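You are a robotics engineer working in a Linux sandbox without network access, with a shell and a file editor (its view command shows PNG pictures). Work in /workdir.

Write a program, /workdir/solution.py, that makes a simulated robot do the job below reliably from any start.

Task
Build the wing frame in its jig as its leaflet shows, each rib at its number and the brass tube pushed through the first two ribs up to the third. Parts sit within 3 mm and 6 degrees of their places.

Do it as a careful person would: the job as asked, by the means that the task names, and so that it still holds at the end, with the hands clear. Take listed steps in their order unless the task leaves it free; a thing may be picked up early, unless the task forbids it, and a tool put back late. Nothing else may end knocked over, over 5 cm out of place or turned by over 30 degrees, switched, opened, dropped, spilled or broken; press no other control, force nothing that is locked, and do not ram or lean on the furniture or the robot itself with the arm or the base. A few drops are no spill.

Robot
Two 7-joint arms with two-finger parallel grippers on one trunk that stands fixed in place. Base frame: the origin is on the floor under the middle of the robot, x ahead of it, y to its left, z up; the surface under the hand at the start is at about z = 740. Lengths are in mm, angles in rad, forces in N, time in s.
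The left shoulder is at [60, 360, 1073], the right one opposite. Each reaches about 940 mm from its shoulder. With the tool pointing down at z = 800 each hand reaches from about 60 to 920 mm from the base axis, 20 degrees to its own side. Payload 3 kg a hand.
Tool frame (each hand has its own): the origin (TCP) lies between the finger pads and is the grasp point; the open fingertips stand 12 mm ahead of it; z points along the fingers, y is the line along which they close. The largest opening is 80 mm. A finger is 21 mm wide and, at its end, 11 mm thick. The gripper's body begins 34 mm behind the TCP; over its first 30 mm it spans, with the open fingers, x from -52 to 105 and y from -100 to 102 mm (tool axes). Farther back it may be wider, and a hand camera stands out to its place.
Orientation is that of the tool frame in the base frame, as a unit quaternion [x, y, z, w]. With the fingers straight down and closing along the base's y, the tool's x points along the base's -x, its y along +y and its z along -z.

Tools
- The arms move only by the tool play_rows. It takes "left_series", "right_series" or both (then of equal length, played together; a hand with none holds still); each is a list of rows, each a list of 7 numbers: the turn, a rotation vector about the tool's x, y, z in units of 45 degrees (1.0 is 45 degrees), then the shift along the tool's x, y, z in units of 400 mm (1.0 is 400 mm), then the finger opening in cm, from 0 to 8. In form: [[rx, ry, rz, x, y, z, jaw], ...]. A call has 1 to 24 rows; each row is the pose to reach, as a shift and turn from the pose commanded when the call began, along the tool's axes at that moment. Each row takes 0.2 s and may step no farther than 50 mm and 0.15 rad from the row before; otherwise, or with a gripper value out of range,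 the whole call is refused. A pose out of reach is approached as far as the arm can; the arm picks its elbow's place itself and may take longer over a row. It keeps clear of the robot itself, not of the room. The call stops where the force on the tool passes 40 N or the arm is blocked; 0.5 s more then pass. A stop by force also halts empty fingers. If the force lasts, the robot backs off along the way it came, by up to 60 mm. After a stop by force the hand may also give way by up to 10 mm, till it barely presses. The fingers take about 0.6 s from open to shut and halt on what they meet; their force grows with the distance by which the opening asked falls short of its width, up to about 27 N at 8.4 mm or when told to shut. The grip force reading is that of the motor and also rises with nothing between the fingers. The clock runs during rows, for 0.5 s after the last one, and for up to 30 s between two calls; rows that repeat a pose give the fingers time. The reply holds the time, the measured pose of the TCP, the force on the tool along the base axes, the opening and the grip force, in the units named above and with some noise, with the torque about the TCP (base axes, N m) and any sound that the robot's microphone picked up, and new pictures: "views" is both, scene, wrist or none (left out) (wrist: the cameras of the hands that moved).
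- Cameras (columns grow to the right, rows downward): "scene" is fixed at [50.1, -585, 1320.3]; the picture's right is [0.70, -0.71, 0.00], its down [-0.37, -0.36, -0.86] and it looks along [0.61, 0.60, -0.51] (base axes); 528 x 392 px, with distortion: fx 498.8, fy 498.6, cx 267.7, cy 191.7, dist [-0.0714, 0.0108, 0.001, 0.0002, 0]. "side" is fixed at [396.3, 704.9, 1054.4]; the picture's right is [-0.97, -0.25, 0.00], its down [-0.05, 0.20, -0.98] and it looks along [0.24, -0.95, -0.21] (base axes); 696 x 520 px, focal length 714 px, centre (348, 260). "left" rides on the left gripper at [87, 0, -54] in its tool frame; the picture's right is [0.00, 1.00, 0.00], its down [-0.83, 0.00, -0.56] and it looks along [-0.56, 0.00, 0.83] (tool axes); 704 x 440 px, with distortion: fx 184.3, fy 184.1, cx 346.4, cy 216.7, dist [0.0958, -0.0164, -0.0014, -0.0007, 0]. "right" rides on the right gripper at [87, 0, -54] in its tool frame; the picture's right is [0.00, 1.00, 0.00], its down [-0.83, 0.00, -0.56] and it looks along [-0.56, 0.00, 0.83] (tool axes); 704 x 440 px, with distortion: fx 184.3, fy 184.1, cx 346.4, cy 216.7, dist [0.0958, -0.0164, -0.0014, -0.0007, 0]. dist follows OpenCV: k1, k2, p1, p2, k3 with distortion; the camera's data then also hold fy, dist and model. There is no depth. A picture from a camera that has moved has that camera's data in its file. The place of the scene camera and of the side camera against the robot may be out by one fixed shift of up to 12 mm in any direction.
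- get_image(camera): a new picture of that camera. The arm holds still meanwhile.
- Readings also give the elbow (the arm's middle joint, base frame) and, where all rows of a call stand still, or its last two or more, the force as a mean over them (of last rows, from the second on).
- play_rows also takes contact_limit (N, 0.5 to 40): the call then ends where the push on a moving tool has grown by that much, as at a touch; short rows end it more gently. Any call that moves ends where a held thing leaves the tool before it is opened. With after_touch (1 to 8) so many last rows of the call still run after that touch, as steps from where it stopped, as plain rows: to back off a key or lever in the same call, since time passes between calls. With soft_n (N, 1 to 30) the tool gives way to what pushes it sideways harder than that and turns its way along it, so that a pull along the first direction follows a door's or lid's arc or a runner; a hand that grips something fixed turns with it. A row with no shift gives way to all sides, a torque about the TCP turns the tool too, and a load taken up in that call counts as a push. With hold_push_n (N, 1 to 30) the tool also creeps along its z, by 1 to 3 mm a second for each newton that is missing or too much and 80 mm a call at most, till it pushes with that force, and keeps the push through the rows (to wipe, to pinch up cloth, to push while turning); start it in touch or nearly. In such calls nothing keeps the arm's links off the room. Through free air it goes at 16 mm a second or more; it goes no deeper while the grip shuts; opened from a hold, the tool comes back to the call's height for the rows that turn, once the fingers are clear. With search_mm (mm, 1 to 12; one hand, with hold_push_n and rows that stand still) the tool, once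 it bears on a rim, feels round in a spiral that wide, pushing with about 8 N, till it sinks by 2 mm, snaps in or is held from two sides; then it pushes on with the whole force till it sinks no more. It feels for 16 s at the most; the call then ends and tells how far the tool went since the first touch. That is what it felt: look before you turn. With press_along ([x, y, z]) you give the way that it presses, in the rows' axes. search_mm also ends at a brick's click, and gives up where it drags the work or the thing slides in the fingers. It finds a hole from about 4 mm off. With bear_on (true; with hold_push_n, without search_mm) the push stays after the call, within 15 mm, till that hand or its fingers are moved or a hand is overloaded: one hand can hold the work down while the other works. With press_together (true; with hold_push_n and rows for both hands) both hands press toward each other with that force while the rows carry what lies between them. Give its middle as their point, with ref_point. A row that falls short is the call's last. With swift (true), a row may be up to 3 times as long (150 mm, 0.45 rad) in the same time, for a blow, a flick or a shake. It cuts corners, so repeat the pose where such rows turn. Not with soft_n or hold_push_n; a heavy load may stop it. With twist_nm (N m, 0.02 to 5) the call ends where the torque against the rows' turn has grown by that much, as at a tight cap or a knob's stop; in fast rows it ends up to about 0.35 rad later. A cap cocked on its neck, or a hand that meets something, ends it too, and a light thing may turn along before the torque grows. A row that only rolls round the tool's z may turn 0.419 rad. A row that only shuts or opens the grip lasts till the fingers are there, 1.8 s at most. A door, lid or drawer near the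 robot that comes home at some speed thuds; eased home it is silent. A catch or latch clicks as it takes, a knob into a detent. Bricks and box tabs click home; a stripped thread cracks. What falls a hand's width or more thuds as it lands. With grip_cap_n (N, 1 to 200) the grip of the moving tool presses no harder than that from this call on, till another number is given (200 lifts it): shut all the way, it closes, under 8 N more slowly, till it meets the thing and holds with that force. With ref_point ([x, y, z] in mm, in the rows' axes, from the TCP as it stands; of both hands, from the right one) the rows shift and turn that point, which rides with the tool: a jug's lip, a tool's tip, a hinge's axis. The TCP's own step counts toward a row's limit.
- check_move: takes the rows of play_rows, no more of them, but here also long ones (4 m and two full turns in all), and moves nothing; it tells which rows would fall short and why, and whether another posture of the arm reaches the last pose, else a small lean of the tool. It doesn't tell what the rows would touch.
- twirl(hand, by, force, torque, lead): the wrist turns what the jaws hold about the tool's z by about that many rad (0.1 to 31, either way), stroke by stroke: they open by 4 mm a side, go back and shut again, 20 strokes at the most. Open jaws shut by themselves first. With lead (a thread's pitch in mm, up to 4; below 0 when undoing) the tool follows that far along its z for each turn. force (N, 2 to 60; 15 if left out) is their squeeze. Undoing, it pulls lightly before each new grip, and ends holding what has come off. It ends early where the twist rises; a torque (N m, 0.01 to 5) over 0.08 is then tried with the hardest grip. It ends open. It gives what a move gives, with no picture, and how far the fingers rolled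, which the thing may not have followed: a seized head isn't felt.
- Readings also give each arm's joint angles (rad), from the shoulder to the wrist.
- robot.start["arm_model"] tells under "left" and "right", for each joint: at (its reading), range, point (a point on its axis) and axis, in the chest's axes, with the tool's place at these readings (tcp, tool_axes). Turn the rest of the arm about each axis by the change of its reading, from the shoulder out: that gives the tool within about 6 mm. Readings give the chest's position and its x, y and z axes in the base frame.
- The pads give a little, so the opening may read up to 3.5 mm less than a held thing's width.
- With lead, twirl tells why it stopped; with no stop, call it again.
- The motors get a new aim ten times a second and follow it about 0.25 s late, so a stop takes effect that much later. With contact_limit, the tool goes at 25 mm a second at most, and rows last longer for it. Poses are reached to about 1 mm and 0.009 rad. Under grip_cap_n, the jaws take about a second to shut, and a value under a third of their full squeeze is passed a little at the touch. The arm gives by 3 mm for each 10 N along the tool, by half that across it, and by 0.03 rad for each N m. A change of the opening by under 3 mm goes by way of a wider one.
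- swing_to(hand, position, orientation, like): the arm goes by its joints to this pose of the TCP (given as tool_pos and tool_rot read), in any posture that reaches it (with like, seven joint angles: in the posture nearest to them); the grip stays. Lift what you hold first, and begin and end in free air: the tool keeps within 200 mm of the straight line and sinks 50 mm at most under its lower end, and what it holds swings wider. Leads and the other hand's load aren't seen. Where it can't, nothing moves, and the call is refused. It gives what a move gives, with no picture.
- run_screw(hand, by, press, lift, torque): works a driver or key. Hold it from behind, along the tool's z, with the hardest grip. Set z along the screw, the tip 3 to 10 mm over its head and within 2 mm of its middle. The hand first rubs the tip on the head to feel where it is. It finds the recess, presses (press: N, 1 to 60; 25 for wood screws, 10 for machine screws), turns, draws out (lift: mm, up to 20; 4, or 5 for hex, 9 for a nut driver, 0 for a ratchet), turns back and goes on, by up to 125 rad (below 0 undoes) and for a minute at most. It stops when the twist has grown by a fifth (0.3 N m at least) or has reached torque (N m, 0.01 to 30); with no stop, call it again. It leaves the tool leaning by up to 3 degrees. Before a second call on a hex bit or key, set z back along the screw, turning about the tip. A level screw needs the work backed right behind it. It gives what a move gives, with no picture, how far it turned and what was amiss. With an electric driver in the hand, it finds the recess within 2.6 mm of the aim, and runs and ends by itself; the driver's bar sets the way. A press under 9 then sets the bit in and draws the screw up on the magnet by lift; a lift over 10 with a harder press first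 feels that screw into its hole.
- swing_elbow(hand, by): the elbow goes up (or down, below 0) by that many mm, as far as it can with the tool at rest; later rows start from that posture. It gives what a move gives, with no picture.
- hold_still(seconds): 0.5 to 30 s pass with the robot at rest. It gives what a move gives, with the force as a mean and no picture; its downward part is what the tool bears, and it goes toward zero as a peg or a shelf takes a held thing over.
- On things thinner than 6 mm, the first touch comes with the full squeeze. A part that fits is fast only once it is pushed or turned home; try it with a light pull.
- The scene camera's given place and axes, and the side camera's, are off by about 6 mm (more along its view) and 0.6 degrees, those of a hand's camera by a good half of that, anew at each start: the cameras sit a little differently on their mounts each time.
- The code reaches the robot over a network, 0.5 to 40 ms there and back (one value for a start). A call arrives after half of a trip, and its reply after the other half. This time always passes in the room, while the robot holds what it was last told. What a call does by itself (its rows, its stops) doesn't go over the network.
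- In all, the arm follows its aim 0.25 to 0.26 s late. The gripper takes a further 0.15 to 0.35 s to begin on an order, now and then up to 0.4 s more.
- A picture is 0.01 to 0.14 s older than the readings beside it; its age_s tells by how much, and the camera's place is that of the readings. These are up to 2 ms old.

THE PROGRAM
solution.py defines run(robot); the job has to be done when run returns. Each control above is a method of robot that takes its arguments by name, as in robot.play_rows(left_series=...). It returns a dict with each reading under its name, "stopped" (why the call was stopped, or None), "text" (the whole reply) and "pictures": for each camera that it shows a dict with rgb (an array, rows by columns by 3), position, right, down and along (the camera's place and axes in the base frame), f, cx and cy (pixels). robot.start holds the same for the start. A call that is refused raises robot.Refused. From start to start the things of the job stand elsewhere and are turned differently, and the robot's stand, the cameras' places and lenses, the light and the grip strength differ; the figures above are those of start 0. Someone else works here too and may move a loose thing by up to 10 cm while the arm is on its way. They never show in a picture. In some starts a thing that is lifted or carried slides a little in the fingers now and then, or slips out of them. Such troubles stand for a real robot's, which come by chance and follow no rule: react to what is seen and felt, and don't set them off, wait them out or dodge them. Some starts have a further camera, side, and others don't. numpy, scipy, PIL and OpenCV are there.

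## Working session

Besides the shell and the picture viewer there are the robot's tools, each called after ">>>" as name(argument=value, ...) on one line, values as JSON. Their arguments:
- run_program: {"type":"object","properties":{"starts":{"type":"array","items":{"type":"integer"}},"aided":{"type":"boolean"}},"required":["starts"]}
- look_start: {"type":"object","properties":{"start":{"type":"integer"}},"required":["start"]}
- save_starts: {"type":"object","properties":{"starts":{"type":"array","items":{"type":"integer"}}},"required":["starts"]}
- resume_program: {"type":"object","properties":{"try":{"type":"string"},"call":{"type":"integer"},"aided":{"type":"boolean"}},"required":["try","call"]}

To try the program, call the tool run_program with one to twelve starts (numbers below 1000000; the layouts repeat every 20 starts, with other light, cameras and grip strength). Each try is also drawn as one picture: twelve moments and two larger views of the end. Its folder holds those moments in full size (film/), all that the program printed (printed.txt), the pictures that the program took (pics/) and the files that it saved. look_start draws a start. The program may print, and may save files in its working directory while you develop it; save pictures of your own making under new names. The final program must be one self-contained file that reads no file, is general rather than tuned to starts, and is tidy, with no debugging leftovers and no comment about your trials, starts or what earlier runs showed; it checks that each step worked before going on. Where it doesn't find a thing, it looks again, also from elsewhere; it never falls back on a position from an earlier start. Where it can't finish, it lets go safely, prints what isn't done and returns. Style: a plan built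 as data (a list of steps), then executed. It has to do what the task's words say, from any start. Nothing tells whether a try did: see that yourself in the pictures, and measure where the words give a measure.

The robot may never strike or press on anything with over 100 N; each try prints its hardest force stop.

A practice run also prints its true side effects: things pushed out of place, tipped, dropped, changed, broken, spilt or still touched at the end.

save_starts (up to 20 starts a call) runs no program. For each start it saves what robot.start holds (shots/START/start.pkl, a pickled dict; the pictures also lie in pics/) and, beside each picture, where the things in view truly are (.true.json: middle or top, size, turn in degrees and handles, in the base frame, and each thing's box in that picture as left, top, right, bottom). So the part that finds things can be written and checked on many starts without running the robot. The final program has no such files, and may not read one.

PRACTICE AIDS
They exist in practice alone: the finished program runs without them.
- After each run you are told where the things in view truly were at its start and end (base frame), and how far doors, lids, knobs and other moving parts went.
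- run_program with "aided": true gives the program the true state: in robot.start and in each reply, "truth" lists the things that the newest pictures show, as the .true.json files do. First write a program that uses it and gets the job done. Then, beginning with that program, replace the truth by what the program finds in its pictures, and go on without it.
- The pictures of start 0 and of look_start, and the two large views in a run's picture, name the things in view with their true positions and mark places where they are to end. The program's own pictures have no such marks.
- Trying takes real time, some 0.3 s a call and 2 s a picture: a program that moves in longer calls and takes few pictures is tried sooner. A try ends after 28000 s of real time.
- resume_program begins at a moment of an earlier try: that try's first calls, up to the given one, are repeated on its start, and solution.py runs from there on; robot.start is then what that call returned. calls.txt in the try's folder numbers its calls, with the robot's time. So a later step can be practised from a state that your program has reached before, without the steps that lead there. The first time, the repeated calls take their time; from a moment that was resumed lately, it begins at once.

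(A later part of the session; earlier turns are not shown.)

>>> run_program(starts=[160,161,162,163,164,165,166,167,168,169])

```text
start 160: the program ran to its end; ended at 1570 s after 1047 calls; force stops 0; side effects: none; picture: runs/054_start160/film.png
truly, at the start (base frame, mm): wing jig middle [575.0, -191.0, 763.0], turned -83.0 degrees; first rib middle [638.0, 95.0, 762.0], turned -6.0 degrees; second rib middle [733.0, 83.0, 762.0], turned -6.0 degrees; third rib middle [574.0, 97.0, 762.0], turned -6.0 degrees; fourth rib middle [669.0, 86.0, 762.0], turned -6.0 degrees; fifth rib middle [542.0, 96.0, 762.0], turned -6.0 degrees; sixth rib middle [701.0, 78.0, 762.0], turned -6.0 degrees; seventh rib middle [605.0, 86.0, 762.0], turned -6.0 degrees; spruce spar middle [750.0, -170.0, 761.0], turned -90.0 degrees; spruce spar middle [773.0, -170.0, 761.0], turned -90.0 degrees; balsa leading edge middle [796.0, -170.0, 763.0], turned -90.0 degrees; balsa trailing edge middle [823.0, -170.0, 761.0], turned -90.0 degrees; brass joiner tube middle [727.0, -170.0, 762.0], turned -90.0 degrees; balsa tip block middle [796.0, 156.0, 750.0], turned 8.0 degrees; rib holder middle [637.0, 80.0, 749.0], turned -6.0 degrees; red spares carton middle [635.0, 363.0, 748.0], turned -95.0 degrees
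truly, at the end (base frame, mm): wing jig middle [575.0, -191.0, 763.0], turned -83.0 degrees; first rib middle [551.0, -33.0, 777.0], turned -83.0 degrees; second rib middle [554.0, -77.0, 777.0], turned -83.0 degrees; third rib middle [557.0, -120.0, 777.0], turned -83.0 degrees; fourth rib middle [561.0, -164.0, 777.0], turned -83.0 degrees; fifth rib middle [564.0, -208.0, 777.0], turned -83.0 degrees; sixth rib middle [567.0, -252.0, 777.0], turned -83.0 degrees; seventh rib middle [570.0, -296.0, 777.0], turned -83.0 degrees; spruce spar middle [538.0, -179.0, 784.0], turned -83.0 degrees; spruce spar middle [539.0, -178.0, 770.0], turned -83.0 degrees; balsa leading edge middle [505.0, -182.0, 772.0], turned -81.0 degrees; balsa trailing edge middle [623.0, -168.0, 770.0], turned -91.0 degrees; brass joiner tube middle [548.0, -69.0, 775.0], turned -83.0 degrees; balsa tip block middle [579.0, -337.0, 777.0], turned -83.0 degrees; green outer wing middle [530.0, -613.0, 763.0], turned -90.0 degrees; blue canopy middle [659.0, -545.0, 751.0], turned -90.0 degrees
truly, parts that move: brown mailer lid turns from 90 (shut) to 0 (open) degrees: -0 at the start, -0 to -0 on the way, -0 at the end; brown mailer tuck flap turns from 90 (shut) to 0 (open) degrees: -0 at the start, -0 to -0 on the way, -0 at the end; brown mailer right back ear turns from 90 (shut) to 0 (open) degrees: 0 at the start, 0 to 0 on the way, 0 at the end; brown mailer right lid wing turns from 90 (shut) to 0 (open) degrees: 0 at the start, 0 to 0 on the way, 0 at the end
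lay the lower spar: the right hand stopped in row 7 (right hand): the held thing left the tool; the commanded pose is now the measured one
The wing frame is built.

start 161: the program ran to its end; ended at 1389 s after 935 calls; force stops 0; side effects: none; picture: runs/054_start161/film.png
truly, at the start (base frame, mm): wing jig middle [639.0, -70.0, 763.0], turned -90.0 degrees; first rib middle [638.0, 231.0, 762.0], turned -8.0 degrees; second rib middle [733.0, 216.0, 762.0], turned -8.0 degrees; third rib middle [574.0, 236.0, 762.0], turned -8.0 degrees; fourth rib middle [669.0, 221.0, 762.0], turned -8.0 degrees; fifth rib middle [542.0, 237.0, 762.0], turned -8.0 degrees; sixth rib middle [700.0, 212.0, 762.0], turned -8.0 degrees; seventh rib middle [605.0, 224.0, 762.0], turned -8.0 degrees; spruce spar middle [800.0, -70.0, 761.0], turned -90.0 degrees; spruce spar middle [823.0, -70.0, 761.0], turned -90.0 degrees; balsa leading edge middle [846.0, -70.0, 763.0], turned -90.0 degrees; balsa trailing edge middle [873.0, -70.0, 761.0], turned -90.0 degrees; brass joiner tube middle [755.0, -15.0, 744.0], turned 91.0 degrees; balsa tip block middle [823.0, 250.0, 750.0], turned 17.0 degrees; brass nose weight middle [580.0, -370.0, 752.0], turned -90.0 degrees; yellow flight battery middle [655.0, -370.0, 752.0], turned -86.0 degrees
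truly, at the end (base frame, mm): wing jig middle [639.0, -70.0, 763.0], turned -90.0 degrees; first rib middle [635.0, 90.0, 777.0], turned -90.0 degrees; second rib middle [633.0, 46.0, 777.0], turned -90.0 degrees; third rib middle [631.0, 2.0, 777.0], turned -90.0 degrees; fourth rib middle [629.0, -42.0, 777.0], turned -90.0 degrees; fifth rib middle [627.0, -86.0, 777.0], turned -90.0 degrees; sixth rib middle [625.0, -129.0, 777.0], turned -90.0 degrees; seventh rib middle [623.0, -174.0, 777.0], turned -90.0 degrees; spruce spar middle [605.0, -54.0, 784.0], turned -90.0 degrees; spruce spar middle [605.0, -53.0, 770.0], turned -90.0 degrees; balsa leading edge middle [571.0, -52.0, 772.0], turned -88.0 degrees; balsa trailing edge middle [691.0, -53.0, 770.0], turned -98.0 degrees; brass joiner tube middle [627.0, 55.0, 775.0], turned 89.0 degrees; balsa tip block middle [626.0, -216.0, 777.0], turned -90.0 degrees; green outer wing middle [580.0, -513.0, 763.0], turned -90.0 degrees; green wing's holder middle [580.0, -525.0, 749.0], turned -90.0 degrees
truly, parts that move: brown mailer right lid wing turns from 90 (shut) to 0 (open) degrees: 0 at the start, 0 to 0 on the way, 0 at the end; brown mailer right back ear turns from 90 (shut) to 0 (open) degrees: 0 at the start, 0 to 0 on the way, 0 at the end
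The wing frame is built.

start 162: the program ran to its end; ended at 1326 s after 927 calls; force stops 0; side effects: none; picture: runs/054_start162/film.png
truly, at the start (base frame, mm): wing jig middle [539.0, -220.0, 763.0], turned -90.0 degrees; first rib middle [542.0, 94.0, 762.0], turned -15.0 degrees; second rib middle [634.0, 66.0, 762.0], turned -15.0 degrees; third rib middle [479.0, 107.0, 762.0], turned -15.0 degrees; fourth rib middle [571.0, 79.0, 762.0], turned -15.0 degrees; fifth rib middle [447.0, 112.0, 762.0], turned -15.0 degrees; sixth rib middle [601.0, 67.0, 762.0], turned -15.0 degrees; seventh rib middle [508.0, 91.0, 762.0], turned -15.0 degrees; spruce spar middle [700.0, -220.0, 761.0], turned -90.0 degrees; spruce spar middle [723.0, -220.0, 761.0], turned -90.0 degrees; balsa leading edge middle [746.0, -220.0, 763.0], turned -90.0 degrees; balsa trailing edge middle [773.0, -220.0, 761.0], turned -90.0 degrees; brass joiner tube middle [677.0, -220.0, 762.0], turned -90.0 degrees; balsa tip block middle [721.0, 40.0, 750.0], turned -15.0 degrees; rib holder middle [538.0, 79.0, 749.0], turned -15.0 degrees; stick holder middle [725.0, -220.0, 751.0], turned -90.0 degrees
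truly, at the end (base frame, mm): wing jig middle [539.0, -220.0, 763.0], turned -90.0 degrees; first rib middle [535.0, -60.0, 777.0], turned -90.0 degrees; second rib middle [533.0, -104.0, 777.0], turned -90.0 degrees; third rib middle [531.0, -148.0, 777.0], turned -90.0 degrees; fourth rib middle [528.0, -192.0, 777.0], turned -90.0 degrees; fifth rib middle [526.0, -236.0, 777.0], turned -90.0 degrees; sixth rib middle [524.0, -280.0, 777.0], turned -90.0 degrees; seventh rib middle [522.0, -324.0, 777.0], turned -90.0 degrees; spruce spar middle [505.0, -203.0, 784.0], turned -90.0 degrees; spruce spar middle [505.0, -203.0, 770.0], turned -90.0 degrees; balsa leading edge middle [470.0, -202.0, 772.0], turned -87.0 degrees; balsa trailing edge middle [590.0, -202.0, 770.0], turned -98.0 degrees; brass joiner tube middle [527.0, -96.0, 775.0], turned -90.0 degrees; balsa tip block middle [526.0, -366.0, 777.0], turned -90.0 degrees; blue canopy middle [609.0, -595.0, 751.0], turned -90.0 degrees; yellow flight battery middle [555.0, -520.0, 752.0], turned -86.0 degrees
truly, parts that move: brown mailer tuck flap turns from 90 (shut) to 0 (open) degrees: -0 at the start, -0 to -0 on the way, -0 at the end; brown mailer lid turns from 90 (shut) to 0 (open) degrees: -0 at the start, -0 to -0 on the way, -0 at the end; brown mailer right lid wing turns from 90 (shut) to 0 (open) degrees: 0 at the start, 0 to 0 on the way, 0 at the end
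The wing frame is built.

start 163: the program ran to its end; ended at 1657 s after 1131 calls; force stops 0; side effects: none; picture: runs/054_start163/film.png
truly, at the start (base frame, mm): wing jig middle [639.0, -120.0, 763.0], turned -90.0 degrees; first rib middle [646.0, 199.0, 762.0], turned -10.0 degrees; second rib middle [740.0, 180.0, 762.0], turned -10.0 degrees; third rib middle [582.0, 206.0, 762.0], turned -10.0 degrees; fourth rib middle [676.0, 187.0, 762.0], turned -10.0 degrees; fifth rib middle [550.0, 208.0, 762.0], turned -10.0 degrees; sixth rib middle [707.0, 177.0, 762.0], turned -10.0 degrees; seventh rib middle [612.0, 193.0, 762.0], turned -10.0 degrees; spruce spar middle [785.0, -108.0, 761.0], turned -90.0 degrees; spruce spar middle [808.0, -108.0, 761.0], turned -90.0 degrees; balsa leading edge middle [831.0, -109.0, 763.0], turned -90.0 degrees; balsa trailing edge middle [858.0, -109.0, 761.0], turned -90.0 degrees; brass joiner tube middle [762.0, -108.0, 762.0], turned -90.0 degrees; balsa tip block middle [809.0, 211.0, 750.0], turned 21.0 degrees; rib holder middle [643.0, 184.0, 749.0], turned -10.0 degrees; brass nose weight middle [580.0, -420.0, 752.0], turned -90.0 degrees
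truly, at the end (base frame, mm): wing jig middle [639.0, -120.0, 763.0], turned -90.0 degrees; first rib middle [635.0, 40.0, 777.0], turned -90.0 degrees; second rib middle [633.0, -3.0, 777.0], turned -90.0 degrees; third rib middle [630.0, -48.0, 777.0], turned -90.0 degrees; fourth rib middle [628.0, -92.0, 777.0], turned -90.0 degrees; fifth rib middle [626.0, -136.0, 777.0], turned -90.0 degrees; sixth rib middle [624.0, -180.0, 777.0], turned -90.0 degrees; seventh rib middle [623.0, -224.0, 777.0], turned -90.0 degrees; spruce spar middle [605.0, -103.0, 784.0], turned -90.0 degrees; spruce spar middle [605.0, -103.0, 770.0], turned -90.0 degrees; balsa leading edge middle [570.0, -102.0, 772.0], turned -87.0 degrees; balsa trailing edge middle [690.0, -103.0, 770.0], turned -98.0 degrees; brass joiner tube middle [627.0, 5.0, 775.0], turned -90.0 degrees; balsa tip block middle [625.0, -266.0, 777.0], turned -90.0 degrees; green outer wing middle [580.0, -563.0, 763.0], turned -90.0 degrees; green wing's holder middle [580.0, -575.0, 749.0], turned -90.0 degrees
truly, parts that move: brown mailer right lid wing turns from 90 (shut) to 0 (open) degrees: 0 at the start, 0 to 0 on the way, 0 at the end; brown mailer right back ear turns from 90 (shut) to 0 (open) degrees: 0 at the start, 0 to 0 on the way, 0 at the end; brown mailer right inner wall turns from 90 (shut) to 0 (open) degrees: -0 at the start, -0 to -0 on the way, -0 at the end
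lay the trailing edge: the right hand stopped in row 10 (right hand): the held thing left the tool; the commanded pose is now the measured one
The wing frame is built.

start 164: the program ran to its end; ended at 1432 s after 971 calls; force stops 0; side effects: none; picture: runs/054_start164/film.png
truly, at the start (base frame, mm): wing jig middle [539.0, -170.0, 763.0], turned -90.0 degrees; first rib middle [550.0, 170.0, 762.0], turned 9.0 degrees; second rib middle [645.0, 183.0, 762.0], turned 9.0 degrees; third rib middle [488.0, 155.0, 762.0], turned 9.0 degrees; fourth rib middle [583.0, 169.0, 762.0], turned 9.0 degrees; fifth rib middle [457.0, 146.0, 762.0], turned 9.0 degrees; sixth rib middle [615.0, 170.0, 762.0], turned 9.0 degrees; seventh rib middle [521.0, 153.0, 762.0], turned 9.0 degrees; spruce spar middle [696.0, -176.0, 761.0], turned -88.0 degrees; spruce spar middle [719.0, -176.0, 761.0], turned -88.0 degrees; balsa leading edge middle [742.0, -175.0, 763.0], turned -88.0 degrees; balsa trailing edge middle [769.0, -174.0, 761.0], turned -88.0 degrees; brass joiner tube middle [673.0, -177.0, 762.0], turned -88.0 degrees; balsa tip block middle [738.0, 89.0, 750.0], turned -13.0 degrees; rib holder middle [553.0, 155.0, 749.0], turned 9.0 degrees; red spares carton middle [585.0, 363.0, 748.0], turned -95.0 degrees
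truly, at the end (base frame, mm): wing jig middle [539.0, -170.0, 763.0], turned -90.0 degrees; first rib middle [536.0, -10.0, 777.0], turned -90.0 degrees; second rib middle [533.0, -54.0, 777.0], turned -90.0 degrees; third rib middle [531.0, -98.0, 777.0], turned -90.0 degrees; fourth rib middle [529.0, -142.0, 777.0], turned -90.0 degrees; fifth rib middle [527.0, -186.0, 777.0], turned -90.0 degrees; sixth rib middle [525.0, -230.0, 777.0], turned -90.0 degrees; seventh rib middle [522.0, -274.0, 777.0], turned -90.0 degrees; spruce spar middle [505.0, -153.0, 784.0], turned -90.0 degrees; spruce spar middle [505.0, -153.0, 770.0], turned -90.0 degrees; balsa leading edge middle [470.0, -152.0, 772.0], turned -87.0 degrees; balsa trailing edge middle [590.0, -153.0, 770.0], turned -98.0 degrees; brass joiner tube middle [528.0, -46.0, 775.0], turned -91.0 degrees; balsa tip block middle [526.0, -316.0, 777.0], turned -90.0 degrees; grey motor pod middle [704.0, -605.0, 775.0], turned -90.0 degrees; blue canopy middle [609.0, -545.0, 751.0], turned -90.0 degrees
truly, parts that move: brown mailer tuck flap turns from 90 (shut) to 0 (open) degrees: -0 at the start, -0 to -0 on the way, -0 at the end; brown mailer lid turns from 90 (shut) to 0 (open) degrees: -0 at the start, -0 to -0 on the way, -0 at the end
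The wing frame is built.

start 165: the program ran to its end; ended at 1750 s after 1093 calls; force stops 0; side effects: none; picture: runs/054_start165/film.png
truly, at the start (base frame, mm): wing jig middle [589.0, -120.0, 763.0], turned -90.0 degrees; first rib middle [618.0, 172.0, 762.0], turned -1.0 degrees; second rib middle [714.0, 168.0, 762.0], turned -1.0 degrees; third rib middle [554.0, 169.0, 762.0], turned -1.0 degrees; fourth rib middle [650.0, 165.0, 762.0], turned -1.0 degrees; fifth rib middle [522.0, 166.0, 762.0], turned -1.0 degrees; sixth rib middle [682.0, 161.0, 762.0], turned -1.0 degrees; seventh rib middle [586.0, 161.0, 762.0], turned -1.0 degrees; spruce spar middle [744.0, -134.0, 761.0], turned -88.0 degrees; spruce spar middle [767.0, -133.0, 761.0], turned -88.0 degrees; balsa leading edge middle [790.0, -132.0, 763.0], turned -88.0 degrees; balsa trailing edge middle [817.0, -131.0, 761.0], turned -88.0 degrees; brass joiner tube middle [721.0, -135.0, 762.0], turned -88.0 degrees; balsa tip block middle [789.0, 216.0, 750.0], turned -2.0 degrees; rib holder middle [618.0, 157.0, 749.0], turned -1.0 degrees; red spares carton middle [635.0, 413.0, 748.0], turned -95.0 degrees
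truly, at the end (base frame, mm): wing jig middle [589.0, -120.0, 763.0], turned -90.0 degrees; first rib middle [584.0, 40.0, 777.0], turned -90.0 degrees; second rib middle [583.0, -4.0, 777.0], turned -90.0 degrees; third rib middle [581.0, -48.0, 777.0], turned -90.0 degrees; fourth rib middle [579.0, -92.0, 777.0], turned -90.0 degrees; fifth rib middle [577.0, -136.0, 777.0], turned -90.0 degrees; sixth rib middle [575.0, -180.0, 777.0], turned -90.0 degrees; seventh rib middle [574.0, -224.0, 777.0], turned -90.0 degrees; spruce spar middle [555.0, -104.0, 784.0], turned -90.0 degrees; spruce spar middle [555.0, -103.0, 770.0], turned -90.0 degrees; balsa leading edge middle [520.0, -103.0, 772.0], turned -87.0 degrees; balsa trailing edge middle [641.0, -103.0, 770.0], turned -98.0 degrees; brass joiner tube middle [577.0, 4.0, 775.0], turned -90.0 degrees; balsa tip block middle [576.0, -266.0, 777.0], turned -89.0 degrees; green outer wing middle [530.0, -563.0, 763.0], turned -90.0 degrees; brown mailer right lid wing middle [585.0, 539.0, 741.0], turned to 0.0 degrees (shut 90.0, open 0.0)
truly, parts that move: brown mailer right lid wing turns from 90 (shut) to 0 (open) degrees: 0 at the start, 0 to 0 on the way, 0 at the end; brown mailer lid turns from 90 (shut) to 0 (open) degrees: -0 at the start, -0 to -0 on the way, -0 at the end
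lay the lower spar: the right hand stopped in row 9 (right hand): the held thing left the tool; the commanded pose is now the measured one
feed the tube through ribs 1 and 2: the tube is not in its place
push the tube up to rib 3: the tube stops short of rib 3
The wing frame is built.

start 166: the program ran to its end; ended at 1522 s after 1110 calls; force stops 0; side effects: none; picture: runs/054_start166/film.png
truly, at the start (base frame, mm): wing jig middle [539.0, -70.0, 763.0], turned -90.0 degrees; first rib middle [549.0, 253.0, 762.0], turned 1.0 degrees; second rib middle [645.0, 252.0, 762.0], turned 1.0 degrees; third rib middle [485.0, 247.0, 762.0], turned 1.0 degrees; fourth rib middle [581.0, 247.0, 762.0], turned 1.0 degrees; fifth rib middle [453.0, 243.0, 762.0], turned 1.0 degrees; sixth rib middle [613.0, 244.0, 762.0], turned 1.0 degrees; seventh rib middle [517.0, 240.0, 762.0], turned 1.0 degrees; spruce spar middle [691.0, -52.0, 761.0], turned -92.0 degrees; spruce spar middle [714.0, -53.0, 761.0], turned -92.0 degrees; balsa leading edge middle [737.0, -54.0, 763.0], turned -92.0 degrees; balsa trailing edge middle [764.0, -55.0, 761.0], turned -92.0 degrees; brass joiner tube middle [668.0, -51.0, 762.0], turned -92.0 degrees; balsa tip block middle [720.0, 199.0, 750.0], turned -17.0 degrees; rib holder middle [550.0, 238.0, 749.0], turned 1.0 degrees; stick holder middle [716.0, -53.0, 751.0], turned -92.0 degrees
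truly, at the end (base frame, mm): wing jig middle [539.0, -70.0, 763.0], turned -90.0 degrees; first rib middle [536.0, 90.0, 777.0], turned -90.0 degrees; second rib middle [533.0, 46.0, 777.0], turned -90.0 degrees; third rib middle [531.0, 2.0, 777.0], turned -90.0 degrees; fourth rib middle [528.0, -42.0, 777.0], turned -90.0 degrees; fifth rib middle [526.0, -86.0, 777.0], turned -90.0 degrees; sixth rib middle [524.0, -130.0, 777.0], turned -90.0 degrees; seventh rib middle [522.0, -174.0, 777.0], turned -90.0 degrees; spruce spar middle [505.0, -54.0, 784.0], turned -90.0 degrees; spruce spar middle [505.0, -54.0, 770.0], turned -90.0 degrees; balsa leading edge middle [471.0, -53.0, 772.0], turned -87.0 degrees; balsa trailing edge middle [591.0, -53.0, 770.0], turned -98.0 degrees; brass joiner tube middle [528.0, 56.0, 775.0], turned -90.0 degrees; balsa tip block middle [525.0, -216.0, 777.0], turned -90.0 degrees; grey motor pod middle [704.0, -505.0, 775.0], turned -90.0 degrees; blue fin middle [709.0, -585.0, 782.0], turned -90.0 degrees
truly, parts that move: brown mailer right lid wing turns from 90 (shut) to 0 (open) degrees: 0 at the start, 0 to 0 on the way, 0 at the end
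The wing frame is built.

start 167: the program ran to its end; ended at 1475 s after 1039 calls; force stops 0; side effects: none; picture: runs/054_start167/film.png
truly, at the start (base frame, mm): wing jig middle [589.0, -170.0, 763.0], turned -90.0 degrees; first rib middle [608.0, 145.0, 762.0], turned -18.0 degrees; second rib middle [699.0, 114.0, 762.0], turned -18.0 degrees; third rib middle [546.0, 160.0, 762.0], turned -18.0 degrees; fourth rib middle [637.0, 129.0, 762.0], turned -18.0 degrees; fifth rib middle [514.0, 166.0, 762.0], turned -18.0 degrees; sixth rib middle [666.0, 116.0, 762.0], turned -18.0 degrees; seventh rib middle [574.0, 143.0, 762.0], turned -18.0 degrees; spruce spar middle [741.0, -180.0, 761.0], turned -88.0 degrees; spruce spar middle [764.0, -179.0, 761.0], turned -88.0 degrees; balsa leading edge middle [787.0, -178.0, 763.0], turned -88.0 degrees; balsa trailing edge middle [814.0, -177.0, 761.0], turned -88.0 degrees; brass joiner tube middle [718.0, -181.0, 762.0], turned -88.0 degrees; balsa tip block middle [765.0, 101.0, 750.0], turned 9.0 degrees; yellow flight battery middle [605.0, -470.0, 752.0], turned -86.0 degrees; brass nose weight middle [530.0, -470.0, 752.0], turned -90.0 degrees
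truly, at the end (base frame, mm): wing jig middle [589.0, -170.0, 763.0], turned -90.0 degrees; first rib middle [584.0, -10.0, 777.0], turned -90.0 degrees; second rib middle [583.0, -54.0, 777.0], turned -90.0 degrees; third rib middle [580.0, -98.0, 777.0], turned -90.0 degrees; fourth rib middle [578.0, -141.0, 777.0], turned -90.0 degrees; fifth rib middle [576.0, -186.0, 777.0], turned -90.0 degrees; sixth rib middle [574.0, -230.0, 777.0], turned -90.0 degrees; seventh rib middle [572.0, -273.0, 777.0], turned -90.0 degrees; spruce spar middle [554.0, -154.0, 784.0], turned -90.0 degrees; spruce spar middle [555.0, -153.0, 770.0], turned -90.0 degrees; balsa leading edge middle [520.0, -152.0, 772.0], turned -87.0 degrees; balsa trailing edge middle [640.0, -153.0, 770.0], turned -98.0 degrees; brass joiner tube middle [577.0, -45.0, 775.0], turned -90.0 degrees; balsa tip block middle [576.0, -316.0, 777.0], turned -90.0 degrees; green outer wing middle [530.0, -613.0, 763.0], turned -90.0 degrees; blue canopy middle [659.0, -545.0, 751.0], turned -90.0 degrees
truly, parts that move: brown mailer lid turns from 90 (shut) to 0 (open) degrees: -0 at the start, -0 to -0 on the way, -0 at the end; brown mailer tuck flap turns from 90 (shut) to 0 (open) degrees: -0 at the start, -0 to -0 on the way, -0 at the end
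The wing frame is built.

start 168: the program ran to its end; ended at 1561 s after 1049 calls; force stops 0; side effects: none; picture: runs/054_start168/film.png
truly, at the start (base frame, mm): wing jig middle [589.0, -120.0, 763.0], turned -90.0 degrees; first rib middle [614.0, 204.0, 762.0], turned 4.0 degrees; second rib middle [710.0, 208.0, 762.0], turned 4.0 degrees; third rib middle [551.0, 196.0, 762.0], turned 4.0 degrees; fourth rib middle [647.0, 200.0, 762.0], turned 4.0 degrees; fifth rib middle [519.0, 189.0, 762.0], turned 4.0 degrees; sixth rib middle [679.0, 198.0, 762.0], turned 4.0 degrees; seventh rib middle [583.0, 190.0, 762.0], turned 4.0 degrees; spruce spar middle [741.0, -101.0, 761.0], turned -90.0 degrees; spruce spar middle [764.0, -101.0, 761.0], turned -90.0 degrees; balsa leading edge middle [787.0, -101.0, 763.0], turned -90.0 degrees; balsa trailing edge middle [814.0, -101.0, 761.0], turned -90.0 degrees; brass joiner tube middle [718.0, -80.0, 760.0], turned 87.0 degrees; balsa tip block middle [793.0, 183.0, 750.0], turned 3.0 degrees; rib holder middle [615.0, 189.0, 749.0], turned 4.0 degrees; blue spares carton middle [560.0, 418.0, 748.0], turned -84.0 degrees
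truly, at the end (base frame, mm): wing jig middle [589.0, -120.0, 763.0], turned -90.0 degrees; first rib middle [584.0, 40.0, 777.0], turned -90.0 degrees; second rib middle [582.0, -3.0, 777.0], turned -90.0 degrees; third rib middle [580.0, -48.0, 777.0], turned -90.0 degrees; fourth rib middle [579.0, -92.0, 777.0], turned -90.0 degrees; fifth rib middle [577.0, -136.0, 777.0], turned -90.0 degrees; sixth rib middle [575.0, -180.0, 777.0], turned -90.0 degrees; seventh rib middle [573.0, -224.0, 777.0], turned -90.0 degrees; spruce spar middle [554.0, -103.0, 784.0], turned -90.0 degrees; spruce spar middle [555.0, -103.0, 770.0], turned -90.0 degrees; balsa leading edge middle [520.0, -102.0, 772.0], turned -87.0 degrees; balsa trailing edge middle [641.0, -103.0, 770.0], turned -98.0 degrees; brass joiner tube middle [576.0, 4.0, 775.0], turned 89.0 degrees; balsa tip block middle [576.0, -266.0, 777.0], turned -90.0 degrees; green outer wing middle [530.0, -563.0, 763.0], turned -90.0 degrees; brown mailer right lid wing middle [585.0, 540.0, 741.0], turned to 0.0 degrees (shut 90.0, open 0.0)
truly, parts that move: brown mailer right lid wing turns from 90 (shut) to 0 (open) degrees: 0 at the start, 0 to 0 on the way, 0 at the end; brown mailer lid turns from 90 (shut) to 0 (open) degrees: -0 at the start, -0 to -0 on the way, -0 at the end
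The wing frame is built.

start 169: the program ran to its end; ended at 1501 s after 1065 calls; force stops 0; side effects: none; picture: runs/054_start169/film.png
truly, at the start (base frame, mm): wing jig middle [589.0, -220.0, 763.0], turned -90.0 degrees; first rib middle [589.0, 89.0, 762.0], turned 15.0 degrees; second rib middle [682.0, 113.0, 762.0], turned 15.0 degrees; third rib middle [529.0, 69.0, 762.0], turned 15.0 degrees; fourth rib middle [622.0, 92.0, 762.0], turned 15.0 degrees; fifth rib middle [499.0, 56.0, 762.0], turned 15.0 degrees; sixth rib middle [654.0, 97.0, 762.0], turned 15.0 degrees; seventh rib middle [562.0, 69.0, 762.0], turned 15.0 degrees; spruce spar middle [750.0, -220.0, 761.0], turned -90.0 degrees; spruce spar middle [773.0, -220.0, 761.0], turned -90.0 degrees; balsa leading edge middle [796.0, -220.0, 763.0], turned -90.0 degrees; balsa trailing edge middle [823.0, -220.0, 761.0], turned -90.0 degrees; brass joiner tube middle [727.0, -220.0, 762.0], turned -90.0 degrees; balsa tip block middle [780.0, 89.0, 750.0], turned 21.0 degrees; brass nose weight middle [530.0, -520.0, 752.0], turned -90.0 degrees; rib holder middle [593.0, 75.0, 749.0], turned 15.0 degrees
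truly, at the end (base frame, mm): wing jig middle [589.0, -220.0, 763.0], turned -90.0 degrees; first rib middle [585.0, -60.0, 777.0], turned -90.0 degrees; second rib middle [583.0, -104.0, 777.0], turned -91.0 degrees; third rib middle [581.0, -148.0, 777.0], turned -90.0 degrees; fourth rib middle [579.0, -192.0, 777.0], turned -90.0 degrees; fifth rib middle [577.0, -236.0, 777.0], turned -90.0 degrees; sixth rib middle [575.0, -280.0, 777.0], turned -90.0 degrees; seventh rib middle [573.0, -324.0, 777.0], turned -90.0 degrees; spruce spar middle [555.0, -204.0, 784.0], turned -90.0 degrees; spruce spar middle [555.0, -203.0, 770.0], turned -90.0 degrees; balsa leading edge middle [521.0, -202.0, 772.0], turned -87.0 degrees; balsa trailing edge middle [641.0, -203.0, 770.0], turned -98.0 degrees; brass joiner tube middle [577.0, -95.0, 775.0], turned 89.0 degrees; balsa tip block middle [576.0, -366.0, 777.0], turned -90.0 degrees; yellow flight battery middle [605.0, -520.0, 752.0], turned -86.0 degrees; brown mailer lid middle [584.0, 543.0, 741.0], turned to -0.0 degrees (shut 90.0, open 0.0)
truly, parts that move: brown mailer lid turns from 90 (shut) to 0 (open) degrees: -0 at the start, -0 to -0 on the way, -0 at the end; brown mailer tuck flap turns from 90 (shut) to 0 (open) degrees: -0 at the start, -0 to -0 on the way, -0 at the end; brown mailer right lid wing turns from 90 (shut) to 0 (open) degrees: 0 at the start, 0 to 0 on the way, 0 at the end
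The wing frame is built.
```

View /workdir/runs/054_start165/film.png

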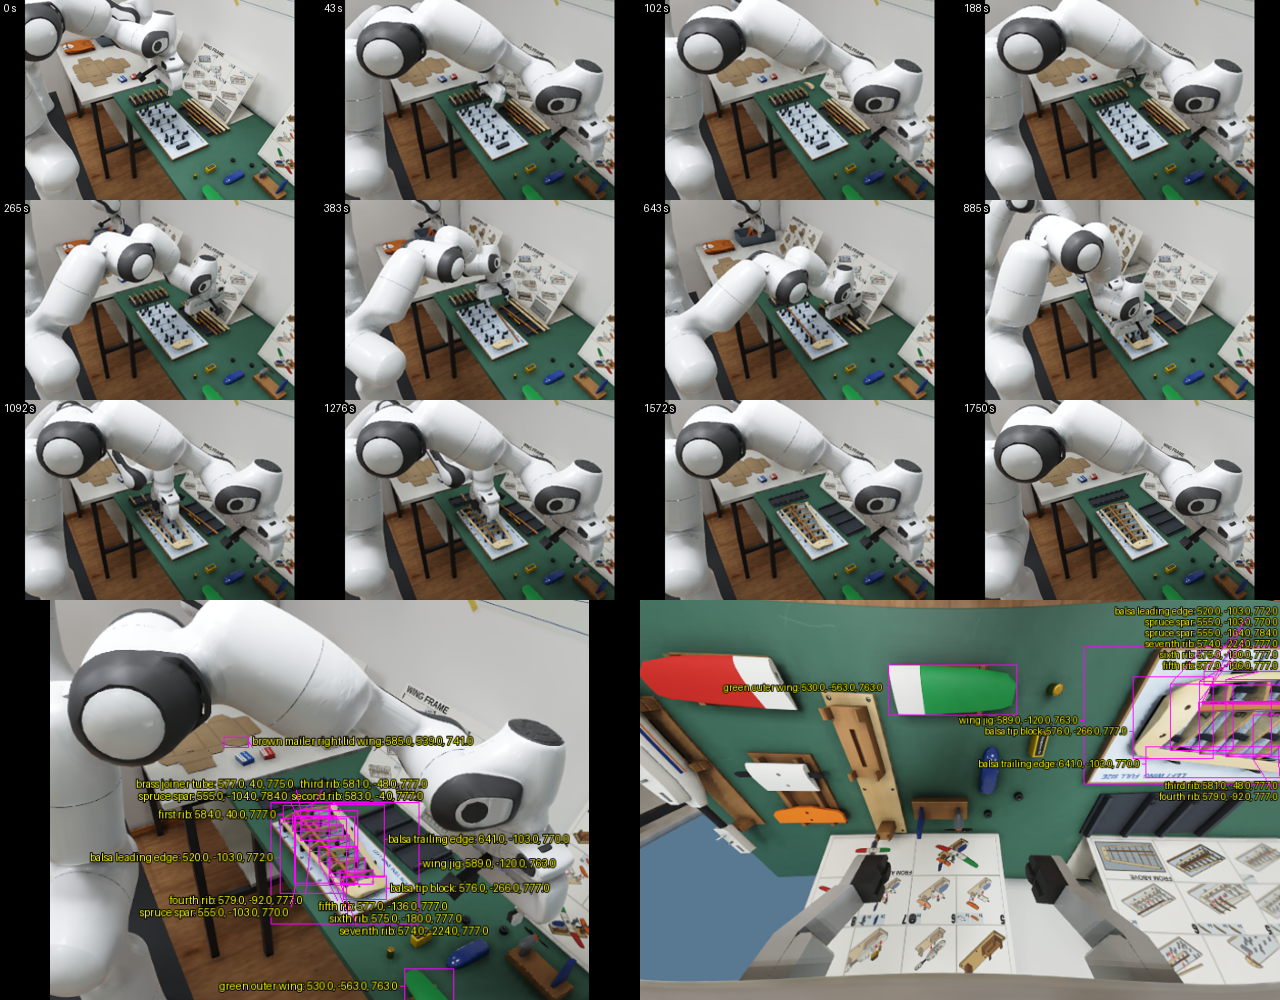

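```bash
cd /workdir; ls runs/054_start165 | head; cat runs/054_start165/printed.txt; wc -l runs/054_start165/calls.txt; ls runs/054_start165/pics | wc -l; ls dev
```

```text
calls.txt
film
film.png
pics
printed.txt
solution.py
lay the lower spar: the right hand stopped in row 9 (right hand): the held thing left the tool; the commanded pose is now the measured one
feed the tube through ribs 1 and 2: the tube is not in its place
push the tube up to rib 3: the tube stops short of rib 3
The wing frame is built.
1093 runs/054_start165/calls.txt
396
V.pkl
ba.py
ba2.py
base.py
build.sh
e1.py
e10.py
e11.py
e12.py
e2.py
e3.py
e4.py
e5.py
e6.py
e7.py
e8.py
e9.py
ed.py
final.py
fitdims.py
geo.py
h2.py
hook.py
hviews.pkl
ik.py
jigviews.pkl
layouts.py
lint.py
log.sh
mc.py
notes.py
off.py
ortho.py
rect.py
sh.py
sheet.py
survey_hook.py
t1.py
t10.py
t11.py
t12.py
t13.py
t14.py
t15.py
t16.py
t17.py
t18.py
t19.py
t2.py
t20.py
t21.py
t22.py
t23.py
t24.py
t25.py
t26.py
t27.py
t28.py
t29.py
t3.py
t30.py
t31.py
t32.py
t33.py
t34.py
t35.py
t36.py
t37.py
t38.py
t39.py
t4.py
t40.py
t5.py
t50.py
t51.py
t52.py
t53.py
t54.py
t55.py
t6.py
t60.py
t61.py
t62.py
t63.py
t64.py
t7.py
t70.py
t71.py
t72.py
t73.py
t74.py
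t75.py
t76.py
t77.py
t78.py
t79.py
t8.py
t80.py
t81.py
t82.py
t83.py
t9.py
x1.py
x2.py
x3.py
x4.py
x5.py
x6.py
x7.py
x8.py
x9.py
```

```bash
cd /workdir; cat > /tmp/ends.py <<'EOF'
import numpy as np
names="r1 r2 r3 r4 r5 r6 r7 upper lower LE TE tube block".split()
nom=np.array([(635,-60,777,-90),(633,-104,777,-90),(631,-148,777,-90),(629,-192,777,-90),(627,-236,777,-90),(625,-280,777,-90),(623,-324,777,-90),(605,-203,784,-90),(605,-203,770,-90),(571,-202,772,-87.5),(691,-203,770,-98),(627,-95,775,-90),(626,-366,777,-90)],float)
nom[:,:2]-=(639,-220)
E={160:((575,-191,-83),[(551,-33,777,-83),(554,-77,777,-83),(557,-120,777,-83),(561,-164,777,-83),(564,-208,777,-83),(567,-252,777,-83),(570,-296,777,-83),(538,-179,784,-83),(539,-178,770,-83),(505,-182,772,-81),(623,-168,770,-91),(548,-69,775,-83),(579,-337,777,-83)]),
161:((639,-70,-90),[(635,90,777,-90),(633,46,777,-90),(631,2,777,-90),(629,-42,777,-90),(627,-86,777,-90),(625,-129,777,-90),(623,-174,777,-90),(605,-54,784,-90),(605,-53,770,-90),(571,-52,772,-88),(691,-53,770,-98),(627,55,775,89),(626,-216,777,-90)]),
162:((539,-220,-90),[(535,-60,777,-90),(533,-104,777,-90),(531,-148,777,-90),(528,-192,777,-90),(526,-236,777,-90),(524,-280,777,-90),(522,-324,777,-90),(505,-203,784,-90),(505,-203,770,-90),(470,-202,772,-87),(590,-202,770,-98),(527,-96,775,-90),(526,-366,777,-90)]),
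163:((639,-120,-90),[(635,40,777,-90),(633,-3,777,-90),(630,-48,777,-90),(628,-92,777,-90),(626,-136,777,-90),(624,-180,777,-90),(623,-224,777,-90),(605,-103,784,-90),(605,-103,770,-90),(570,-102,772,-87),(690,-103,770,-98),(627,5,775,-90),(625,-266,777,-90)]),
164:((539,-170,-90),[(536,-10,777,-90),(533,-54,777,-90),(531,-98,777,-90),(529,-142,777,-90),(527,-186,777,-90),(525,-230,777,-90),(522,-274,777,-90),(505,-153,784,-90),(505,-153,770,-90),(470,-152,772,-87),(590,-153,770,-98),(528,-46,775,-91),(526,-316,777,-90)]),
165:((589,-120,-90),[(584,40,777,-90),(583,-4,777,-90),(581,-48,777,-90),(579,-92,777,-90),(577,-136,777,-90),(575,-180,777,-90),(574,-224,777,-90),(555,-104,784,-90),(555,-103,770,-90),(520,-103,772,-87),(641,-103,770,-98),(577,4,775,-90),(576,-266,777,-89)]),
166:((539,-70,-90),[(536,90,777,-90),(533,46,777,-90),(531,2,777,-90),(528,-42,777,-90),(526,-86,777,-90),(524,-130,777,-90),(522,-174,777,-90),(505,-54,784,-90),(505,-54,770,-90),(471,-53,772,-87),(591,-53,770,-98),(528,56,775,-90),(525,-216,777,-90)]),
167:((589,-170,-90),[(584,-10,777,-90),(583,-54,777,-90),(580,-98,777,-90),(578,-141,777,-90),(576,-186,777,-90),(574,-230,777,-90),(572,-273,777,-90),(554,-154,784,-90),(555,-153,770,-90),(520,-152,772,-87),(640,-153,770,-98),(577,-45,775,-90),(576,-316,777,-90)]),
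168:((589,-120,-90),[(584,40,777,-90),(582,-3,777,-90),(580,-48,777,-90),(579,-92,777,-90),(577,-136,777,-90),(575,-180,777,-90),(573,-224,777,-90),(554,-103,784,-90),(555,-103,770,-90),(520,-102,772,-87),(641,-103,770,-98),(576,4,775,89),(576,-266,777,-90)]),
169:((589,-220,-90),[(585,-60,777,-90),(583,-104,777,-91),(581,-148,777,-90),(579,-192,777,-90),(577,-236,777,-90),(575,-280,777,-90),(573,-324,777,-90),(555,-204,784,-90),(555,-203,770,-90),(521,-202,772,-87),(641,-203,770,-98),(577,-95,775,89),(576,-366,777,-90)])}
for s,(j,p) in E.items():
    p=np.array(p,float); a=np.radians(j[2]+90); R=np.array([[np.cos(a),-np.sin(a)],[np.sin(a),np.cos(a)]])
    d=np.c_[p[:,:2]-j[:2]-nom[:,:2]@R.T,p[:,2]-nom[:,2]]
    t=(p[:,3]-nom[:,3]-(j[2]+90)+90)%180-90
    n=np.linalg.norm(d,axis=1)
    print(s,"worst %.1f mm (%s), %.1f deg"%(n.max(),names[n.argmax()],abs(t).max()))
EOF
python /tmp/ends.py; grep -n "def feed_tube" -A75 solution.py | head -150
```

```text
160 worst 1.8 mm (r7), 0.5 deg
161 worst 1.0 mm (r6), 1.0 deg
162 worst 1.4 mm (TE), 0.5 deg
163 worst 1.0 mm (r2), 0.5 deg
164 worst 1.4 mm (tube), 1.0 deg
165 worst 1.4 mm (LE), 1.0 deg
166 worst 1.4 mm (tube), 0.5 deg
167 worst 1.4 mm (r4), 0.5 deg
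168 worst 1.4 mm (r2), 1.0 deg
169 worst 1.0 mm (upper), 1.0 deg
```

```bash
cd /workdir; awk 'NR>780' runs/054_start165/calls.txt | cut -c1-170 | grep -v get_image | head -150; ls runs/054_start165/pics | tail -8
```

```text
781 1241.8 s play_rows
782 1242.5 s play_rows
783 1244.6 s play_rows
784 1247.2 s play_rows
785 1248.9 s play_rows
786 1253.8 s play_rows
788 1256.0 s play_rows
789 1256.7 s play_rows
790 1257.5 s play_rows
791 1258.2 s play_rows
792 1258.9 s play_rows
793 1259.7 s play_rows
794 1261.0 s play_rows
795 1262.3 s play_rows
796 1263.7 s play_rows
797 1265.0 s play_rows
798 1266.4 s play_rows
799 1267.7 s play_rows
800 1269.5 s play_rows
801 1272.0 s play_rows
802 1274.0 s play_rows
804 1276.3 s play_rows
806 1277.7 s play_rows
807 1283.0 s play_rows
808 1286.3 s play_rows
809 1287.2 s play_rows
810 1292.5 s play_rows
811 1294.2 s play_rows
813 1296.6 s play_rows
815 1298.6 s play_rows
817 1300.9 s play_rows
819 1302.7 s play_rows
820 1303.5 s play_rows
821 1304.2 s play_rows
822 1305.0 s play_rows
823 1305.7 s play_rows
824 1306.4 s play_rows
825 1307.2 s play_rows
826 1307.9 s play_rows
827 1308.7 s play_rows
828 1309.4 s play_rows
829 1310.1 s play_rows
830 1314.1 s play_rows
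831 1314.8 s play_rows
832 1315.6 s play_rows
833 1316.3 s play_rows
834 1318.2 s play_rows
835 1320.8 s play_rows
836 1322.3 s play_rows
837 1327.3 s play_rows
838 1328.1 s play_rows
839 1333.4 s play_rows
840 1334.4 s play_rows
841 1336.7 s play_rows
842 1338.0 s play_rows
843 1338.8 s play_rows
844 1339.5 s play_rows
845 1340.3 s play_rows
846 1341.0 s play_rows
847 1341.7 s play_rows
848 1342.5 s play_rows
849 1343.2 s play_rows
850 1344.0 s play_rows
851 1344.7 s play_rows
852 1345.4 s play_rows
854 1347.7 s play_rows
855 1348.4 s play_rows
856 1349.2 s play_rows
857 1349.9 s play_rows
858 1350.6 s play_rows
859 1352.0 s play_rows
860 1353.3 s play_rows
861 1354.7 s play_rows
862 1356.0 s play_rows
863 1357.3 s play_rows
864 1360.0 s play_rows
865 1362.6 s play_rows
866 1364.3 s play_rows
867 1369.5 s play_rows
868 1371.4 s play_rows
870 1373.8 s play_rows
872 1375.5 s play_rows
873 1380.2 s play_rows
875 1382.6 s play_rows
877 1384.6 s play_rows
879 1385.4 s play_rows
880 1387.9 s play_rows
882 1388.8 s play_rows
883 1392.1 s play_rows
885 1394.0 s play_rows
886 1397.5 s play_rows
888 1399.6 s play_rows
889 1403.6 s play_rows
890 1404.3 s play_rows
891 1405.0 s play_rows
892 1405.8 s play_rows
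893 1406.5 s play_rows
894 1407.3 s play_rows
895 1408.0 s play_rows
896 1408.7 s play_rows
897 1409.5 s play_rows
898 1410.2 s play_rows
899 1411.0 s play_rows
900 1411.7 s play_rows
901 1413.4 s play_rows
902 1416.0 s play_rows
903 1417.8 s play_rows
904 1420.9 s play_rows
906 1423.2 s play_rows
907 1423.9 s play_rows
908 1424.8 s play_rows
909 1425.5 s play_rows
910 1426.9 s play_rows
911 1428.2 s play_rows
912 1429.6 s play_rows
913 1430.9 s play_rows
914 1432.3 s play_rows
915 1433.6 s play_rows
916 1434.5 s play_rows
917 1435.9 s play_rows
918 1437.2 s play_rows
919 1438.5 s play_rows
920 1440.7 s play_rows
921 1442.0 s play_rows
922 1443.4 s play_rows
923 1445.3 s play_rows
924 1447.9 s play_rows
925 1449.8 s play_rows
927 1452.2 s play_rows
929 1453.0 s play_rows
930 1455.7 s play_rows
932 1456.5 s play_rows
933 1459.9 s play_rows
935 1463.4 s play_rows
936 1466.8 s play_rows
938 1469.2 s play_rows
940 1471.2 s play_rows
942 1475.0 s play_rows
944 1476.8 s play_rows
945 1477.6 s play_rows
946 1478.3 s play_rows
947 1479.0 s play_rows
948 1479.8 s play_rows
949 1480.5 s play_rows
950 1481.3 s play_rows
951 1482.0 s play_rows
952 1482.8 s play_rows
953 1483.5 s play_rows
954 1487.4 s play_rows
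955 1488.2 s play_rows
992_right.json
992_right.png
994_right.json
994_right.png
996_right.json
996_right.png
998_right.json
998_right.png
```

```bash
cd /workdir; grep -n "^def \|^class " solution.py | sed -n '60,140p'; sed -n '/^def thread_tube/,/^PLAN/p;' solution.py | head -220
```

```text
1198:def clasps(bench, part, tool, cost):
1211:def makeshift_grips(bench, part):
1224:def meeting(first, second, margin=10):
1237:def ladder(bench, part, goals):
1247:def handovers(giver, rungs):
1255:def free_spot(bench, hand):
1268:def best_grip(bench, part, source, grips, surcharge=lambda grip: 0):
1289:def has_room(bench, part, push, margin):
1295:def on_tip(place, yaw, lean):
1300:def rakes(bench, strip, shift, leans):
1313:def drags(bench, part, shift):
1336:def choose_push(bench, part, shift):
1347:def free_shifts(bench, part, way, step, far):
1357:def forward(strip):
1362:def shifts_for(bench, part):
1376:def push_into_open(bench, part):
1390:def rests_for(bench, part):
1401:def lies_of(part, where):
1406:def can_rise(bench, part, source):
1413:def proper_grips(bench, part, stations):
1424:def awkward_route(bench, part, stations, goals):
1438:def choose_route(bench, part, stations):
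1479:def close_views(bench, hand, part, tool, count=3):
1494:def study(bench, part, hand, tool):
1507:def last_look(bench, hand, part):
1516:def shove(bench, part, push):
1538:def make_room(bench, strip):
1547:def grasp(part, grip):
1568:def pick(bench, part, grip):
1576:def measure_hold(bench, hand, views):
1587:def hand_over(bench, giver, grip, place):
1613:def regrip(bench, grip, rungs):
1626:def let_go(hand):
1632:def lower(bench, hand, place):
1641:def fetch(bench, part, stations):
1674:def check_jig(bench, view):
1679:def check_hold(bench, hand):
1690:def guard_spar(bench, keeper):
1701:def slope_of(strip):
1706:def landing(bench, part):
1713:def slides_in(bench, hand):
1726:def seat(bench, hand):
1749:def find_tip(bench, hand):
1774:def stands_out(bench, tube):
1779:def thread(bench, hand):
1815:def push_home(bench, tube):
1837:def is_at(bench, views, part, place):
1848:def confirm(bench, hand, part, place):
1859:def look_around(bench):
1864:def lay(bench, name, aside=None):
1874:def feed(bench, name):
1886:def drive_home(bench, name):
1891:def inspect(bench):
1904:class Step:
1925:def empty_hands(bench):
1936:def carry_out(bench, step):
1950:def stand_clear(bench):
1959:def run(robot):
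```

```bash
cd /workdir; python - <<'EOF'
import os,re
from PIL import Image, ImageDraw
d='runs/054_start165/pics'
fs=sorted([f for f in os.listdir(d) if f.endswith('.png')], key=lambda f:int(f.split('_')[0]))
sel=[f for f in fs if int(f.split('_')[0])>=770]
print(sel)
EOF
```

```text
['778_right.png', '798_right.png', '800_right.png', '806_left.png', '808_left.png', '810_left.png', '812_left.png', '839_left.png', '855_left.png', '858_left.png', '865_right.png', '867_right.png', '869_right.png', '871_right.png', '907_right.png', '923_right.png', '925_right.png', '928_right.png', '930_right.png', '932_right.png', '935_right.png', '938_right.png', '941_right.png', '960_right.png', '981_right.png', '983_right.png', '986_right.png', '989_right.png', '992_right.png', '994_right.png', '996_right.png', '998_right.png', '1016_right.png', '1055_right.png', '1057_right.png', '1063_right.png', '1065_right.png', '1067_right.png', '1073_left.png', '1075_left.png', '1078_left.png', '1080_left.png', '1082_left.png', '1084_left.png', '1086_left.png', '1100_right.png', '1102_right.png', '1104_right.png', '1111_left.png', '1113_left.png', '1115_left.png', '1125_left.png', '1127_left.png', '1133_right.png', '1135_right.png', '1137_right.png', '1139_right.png', '1141_right.png', '1143_right.png', '1145_right.png', '1147_right.png', '1149_right.png']
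```

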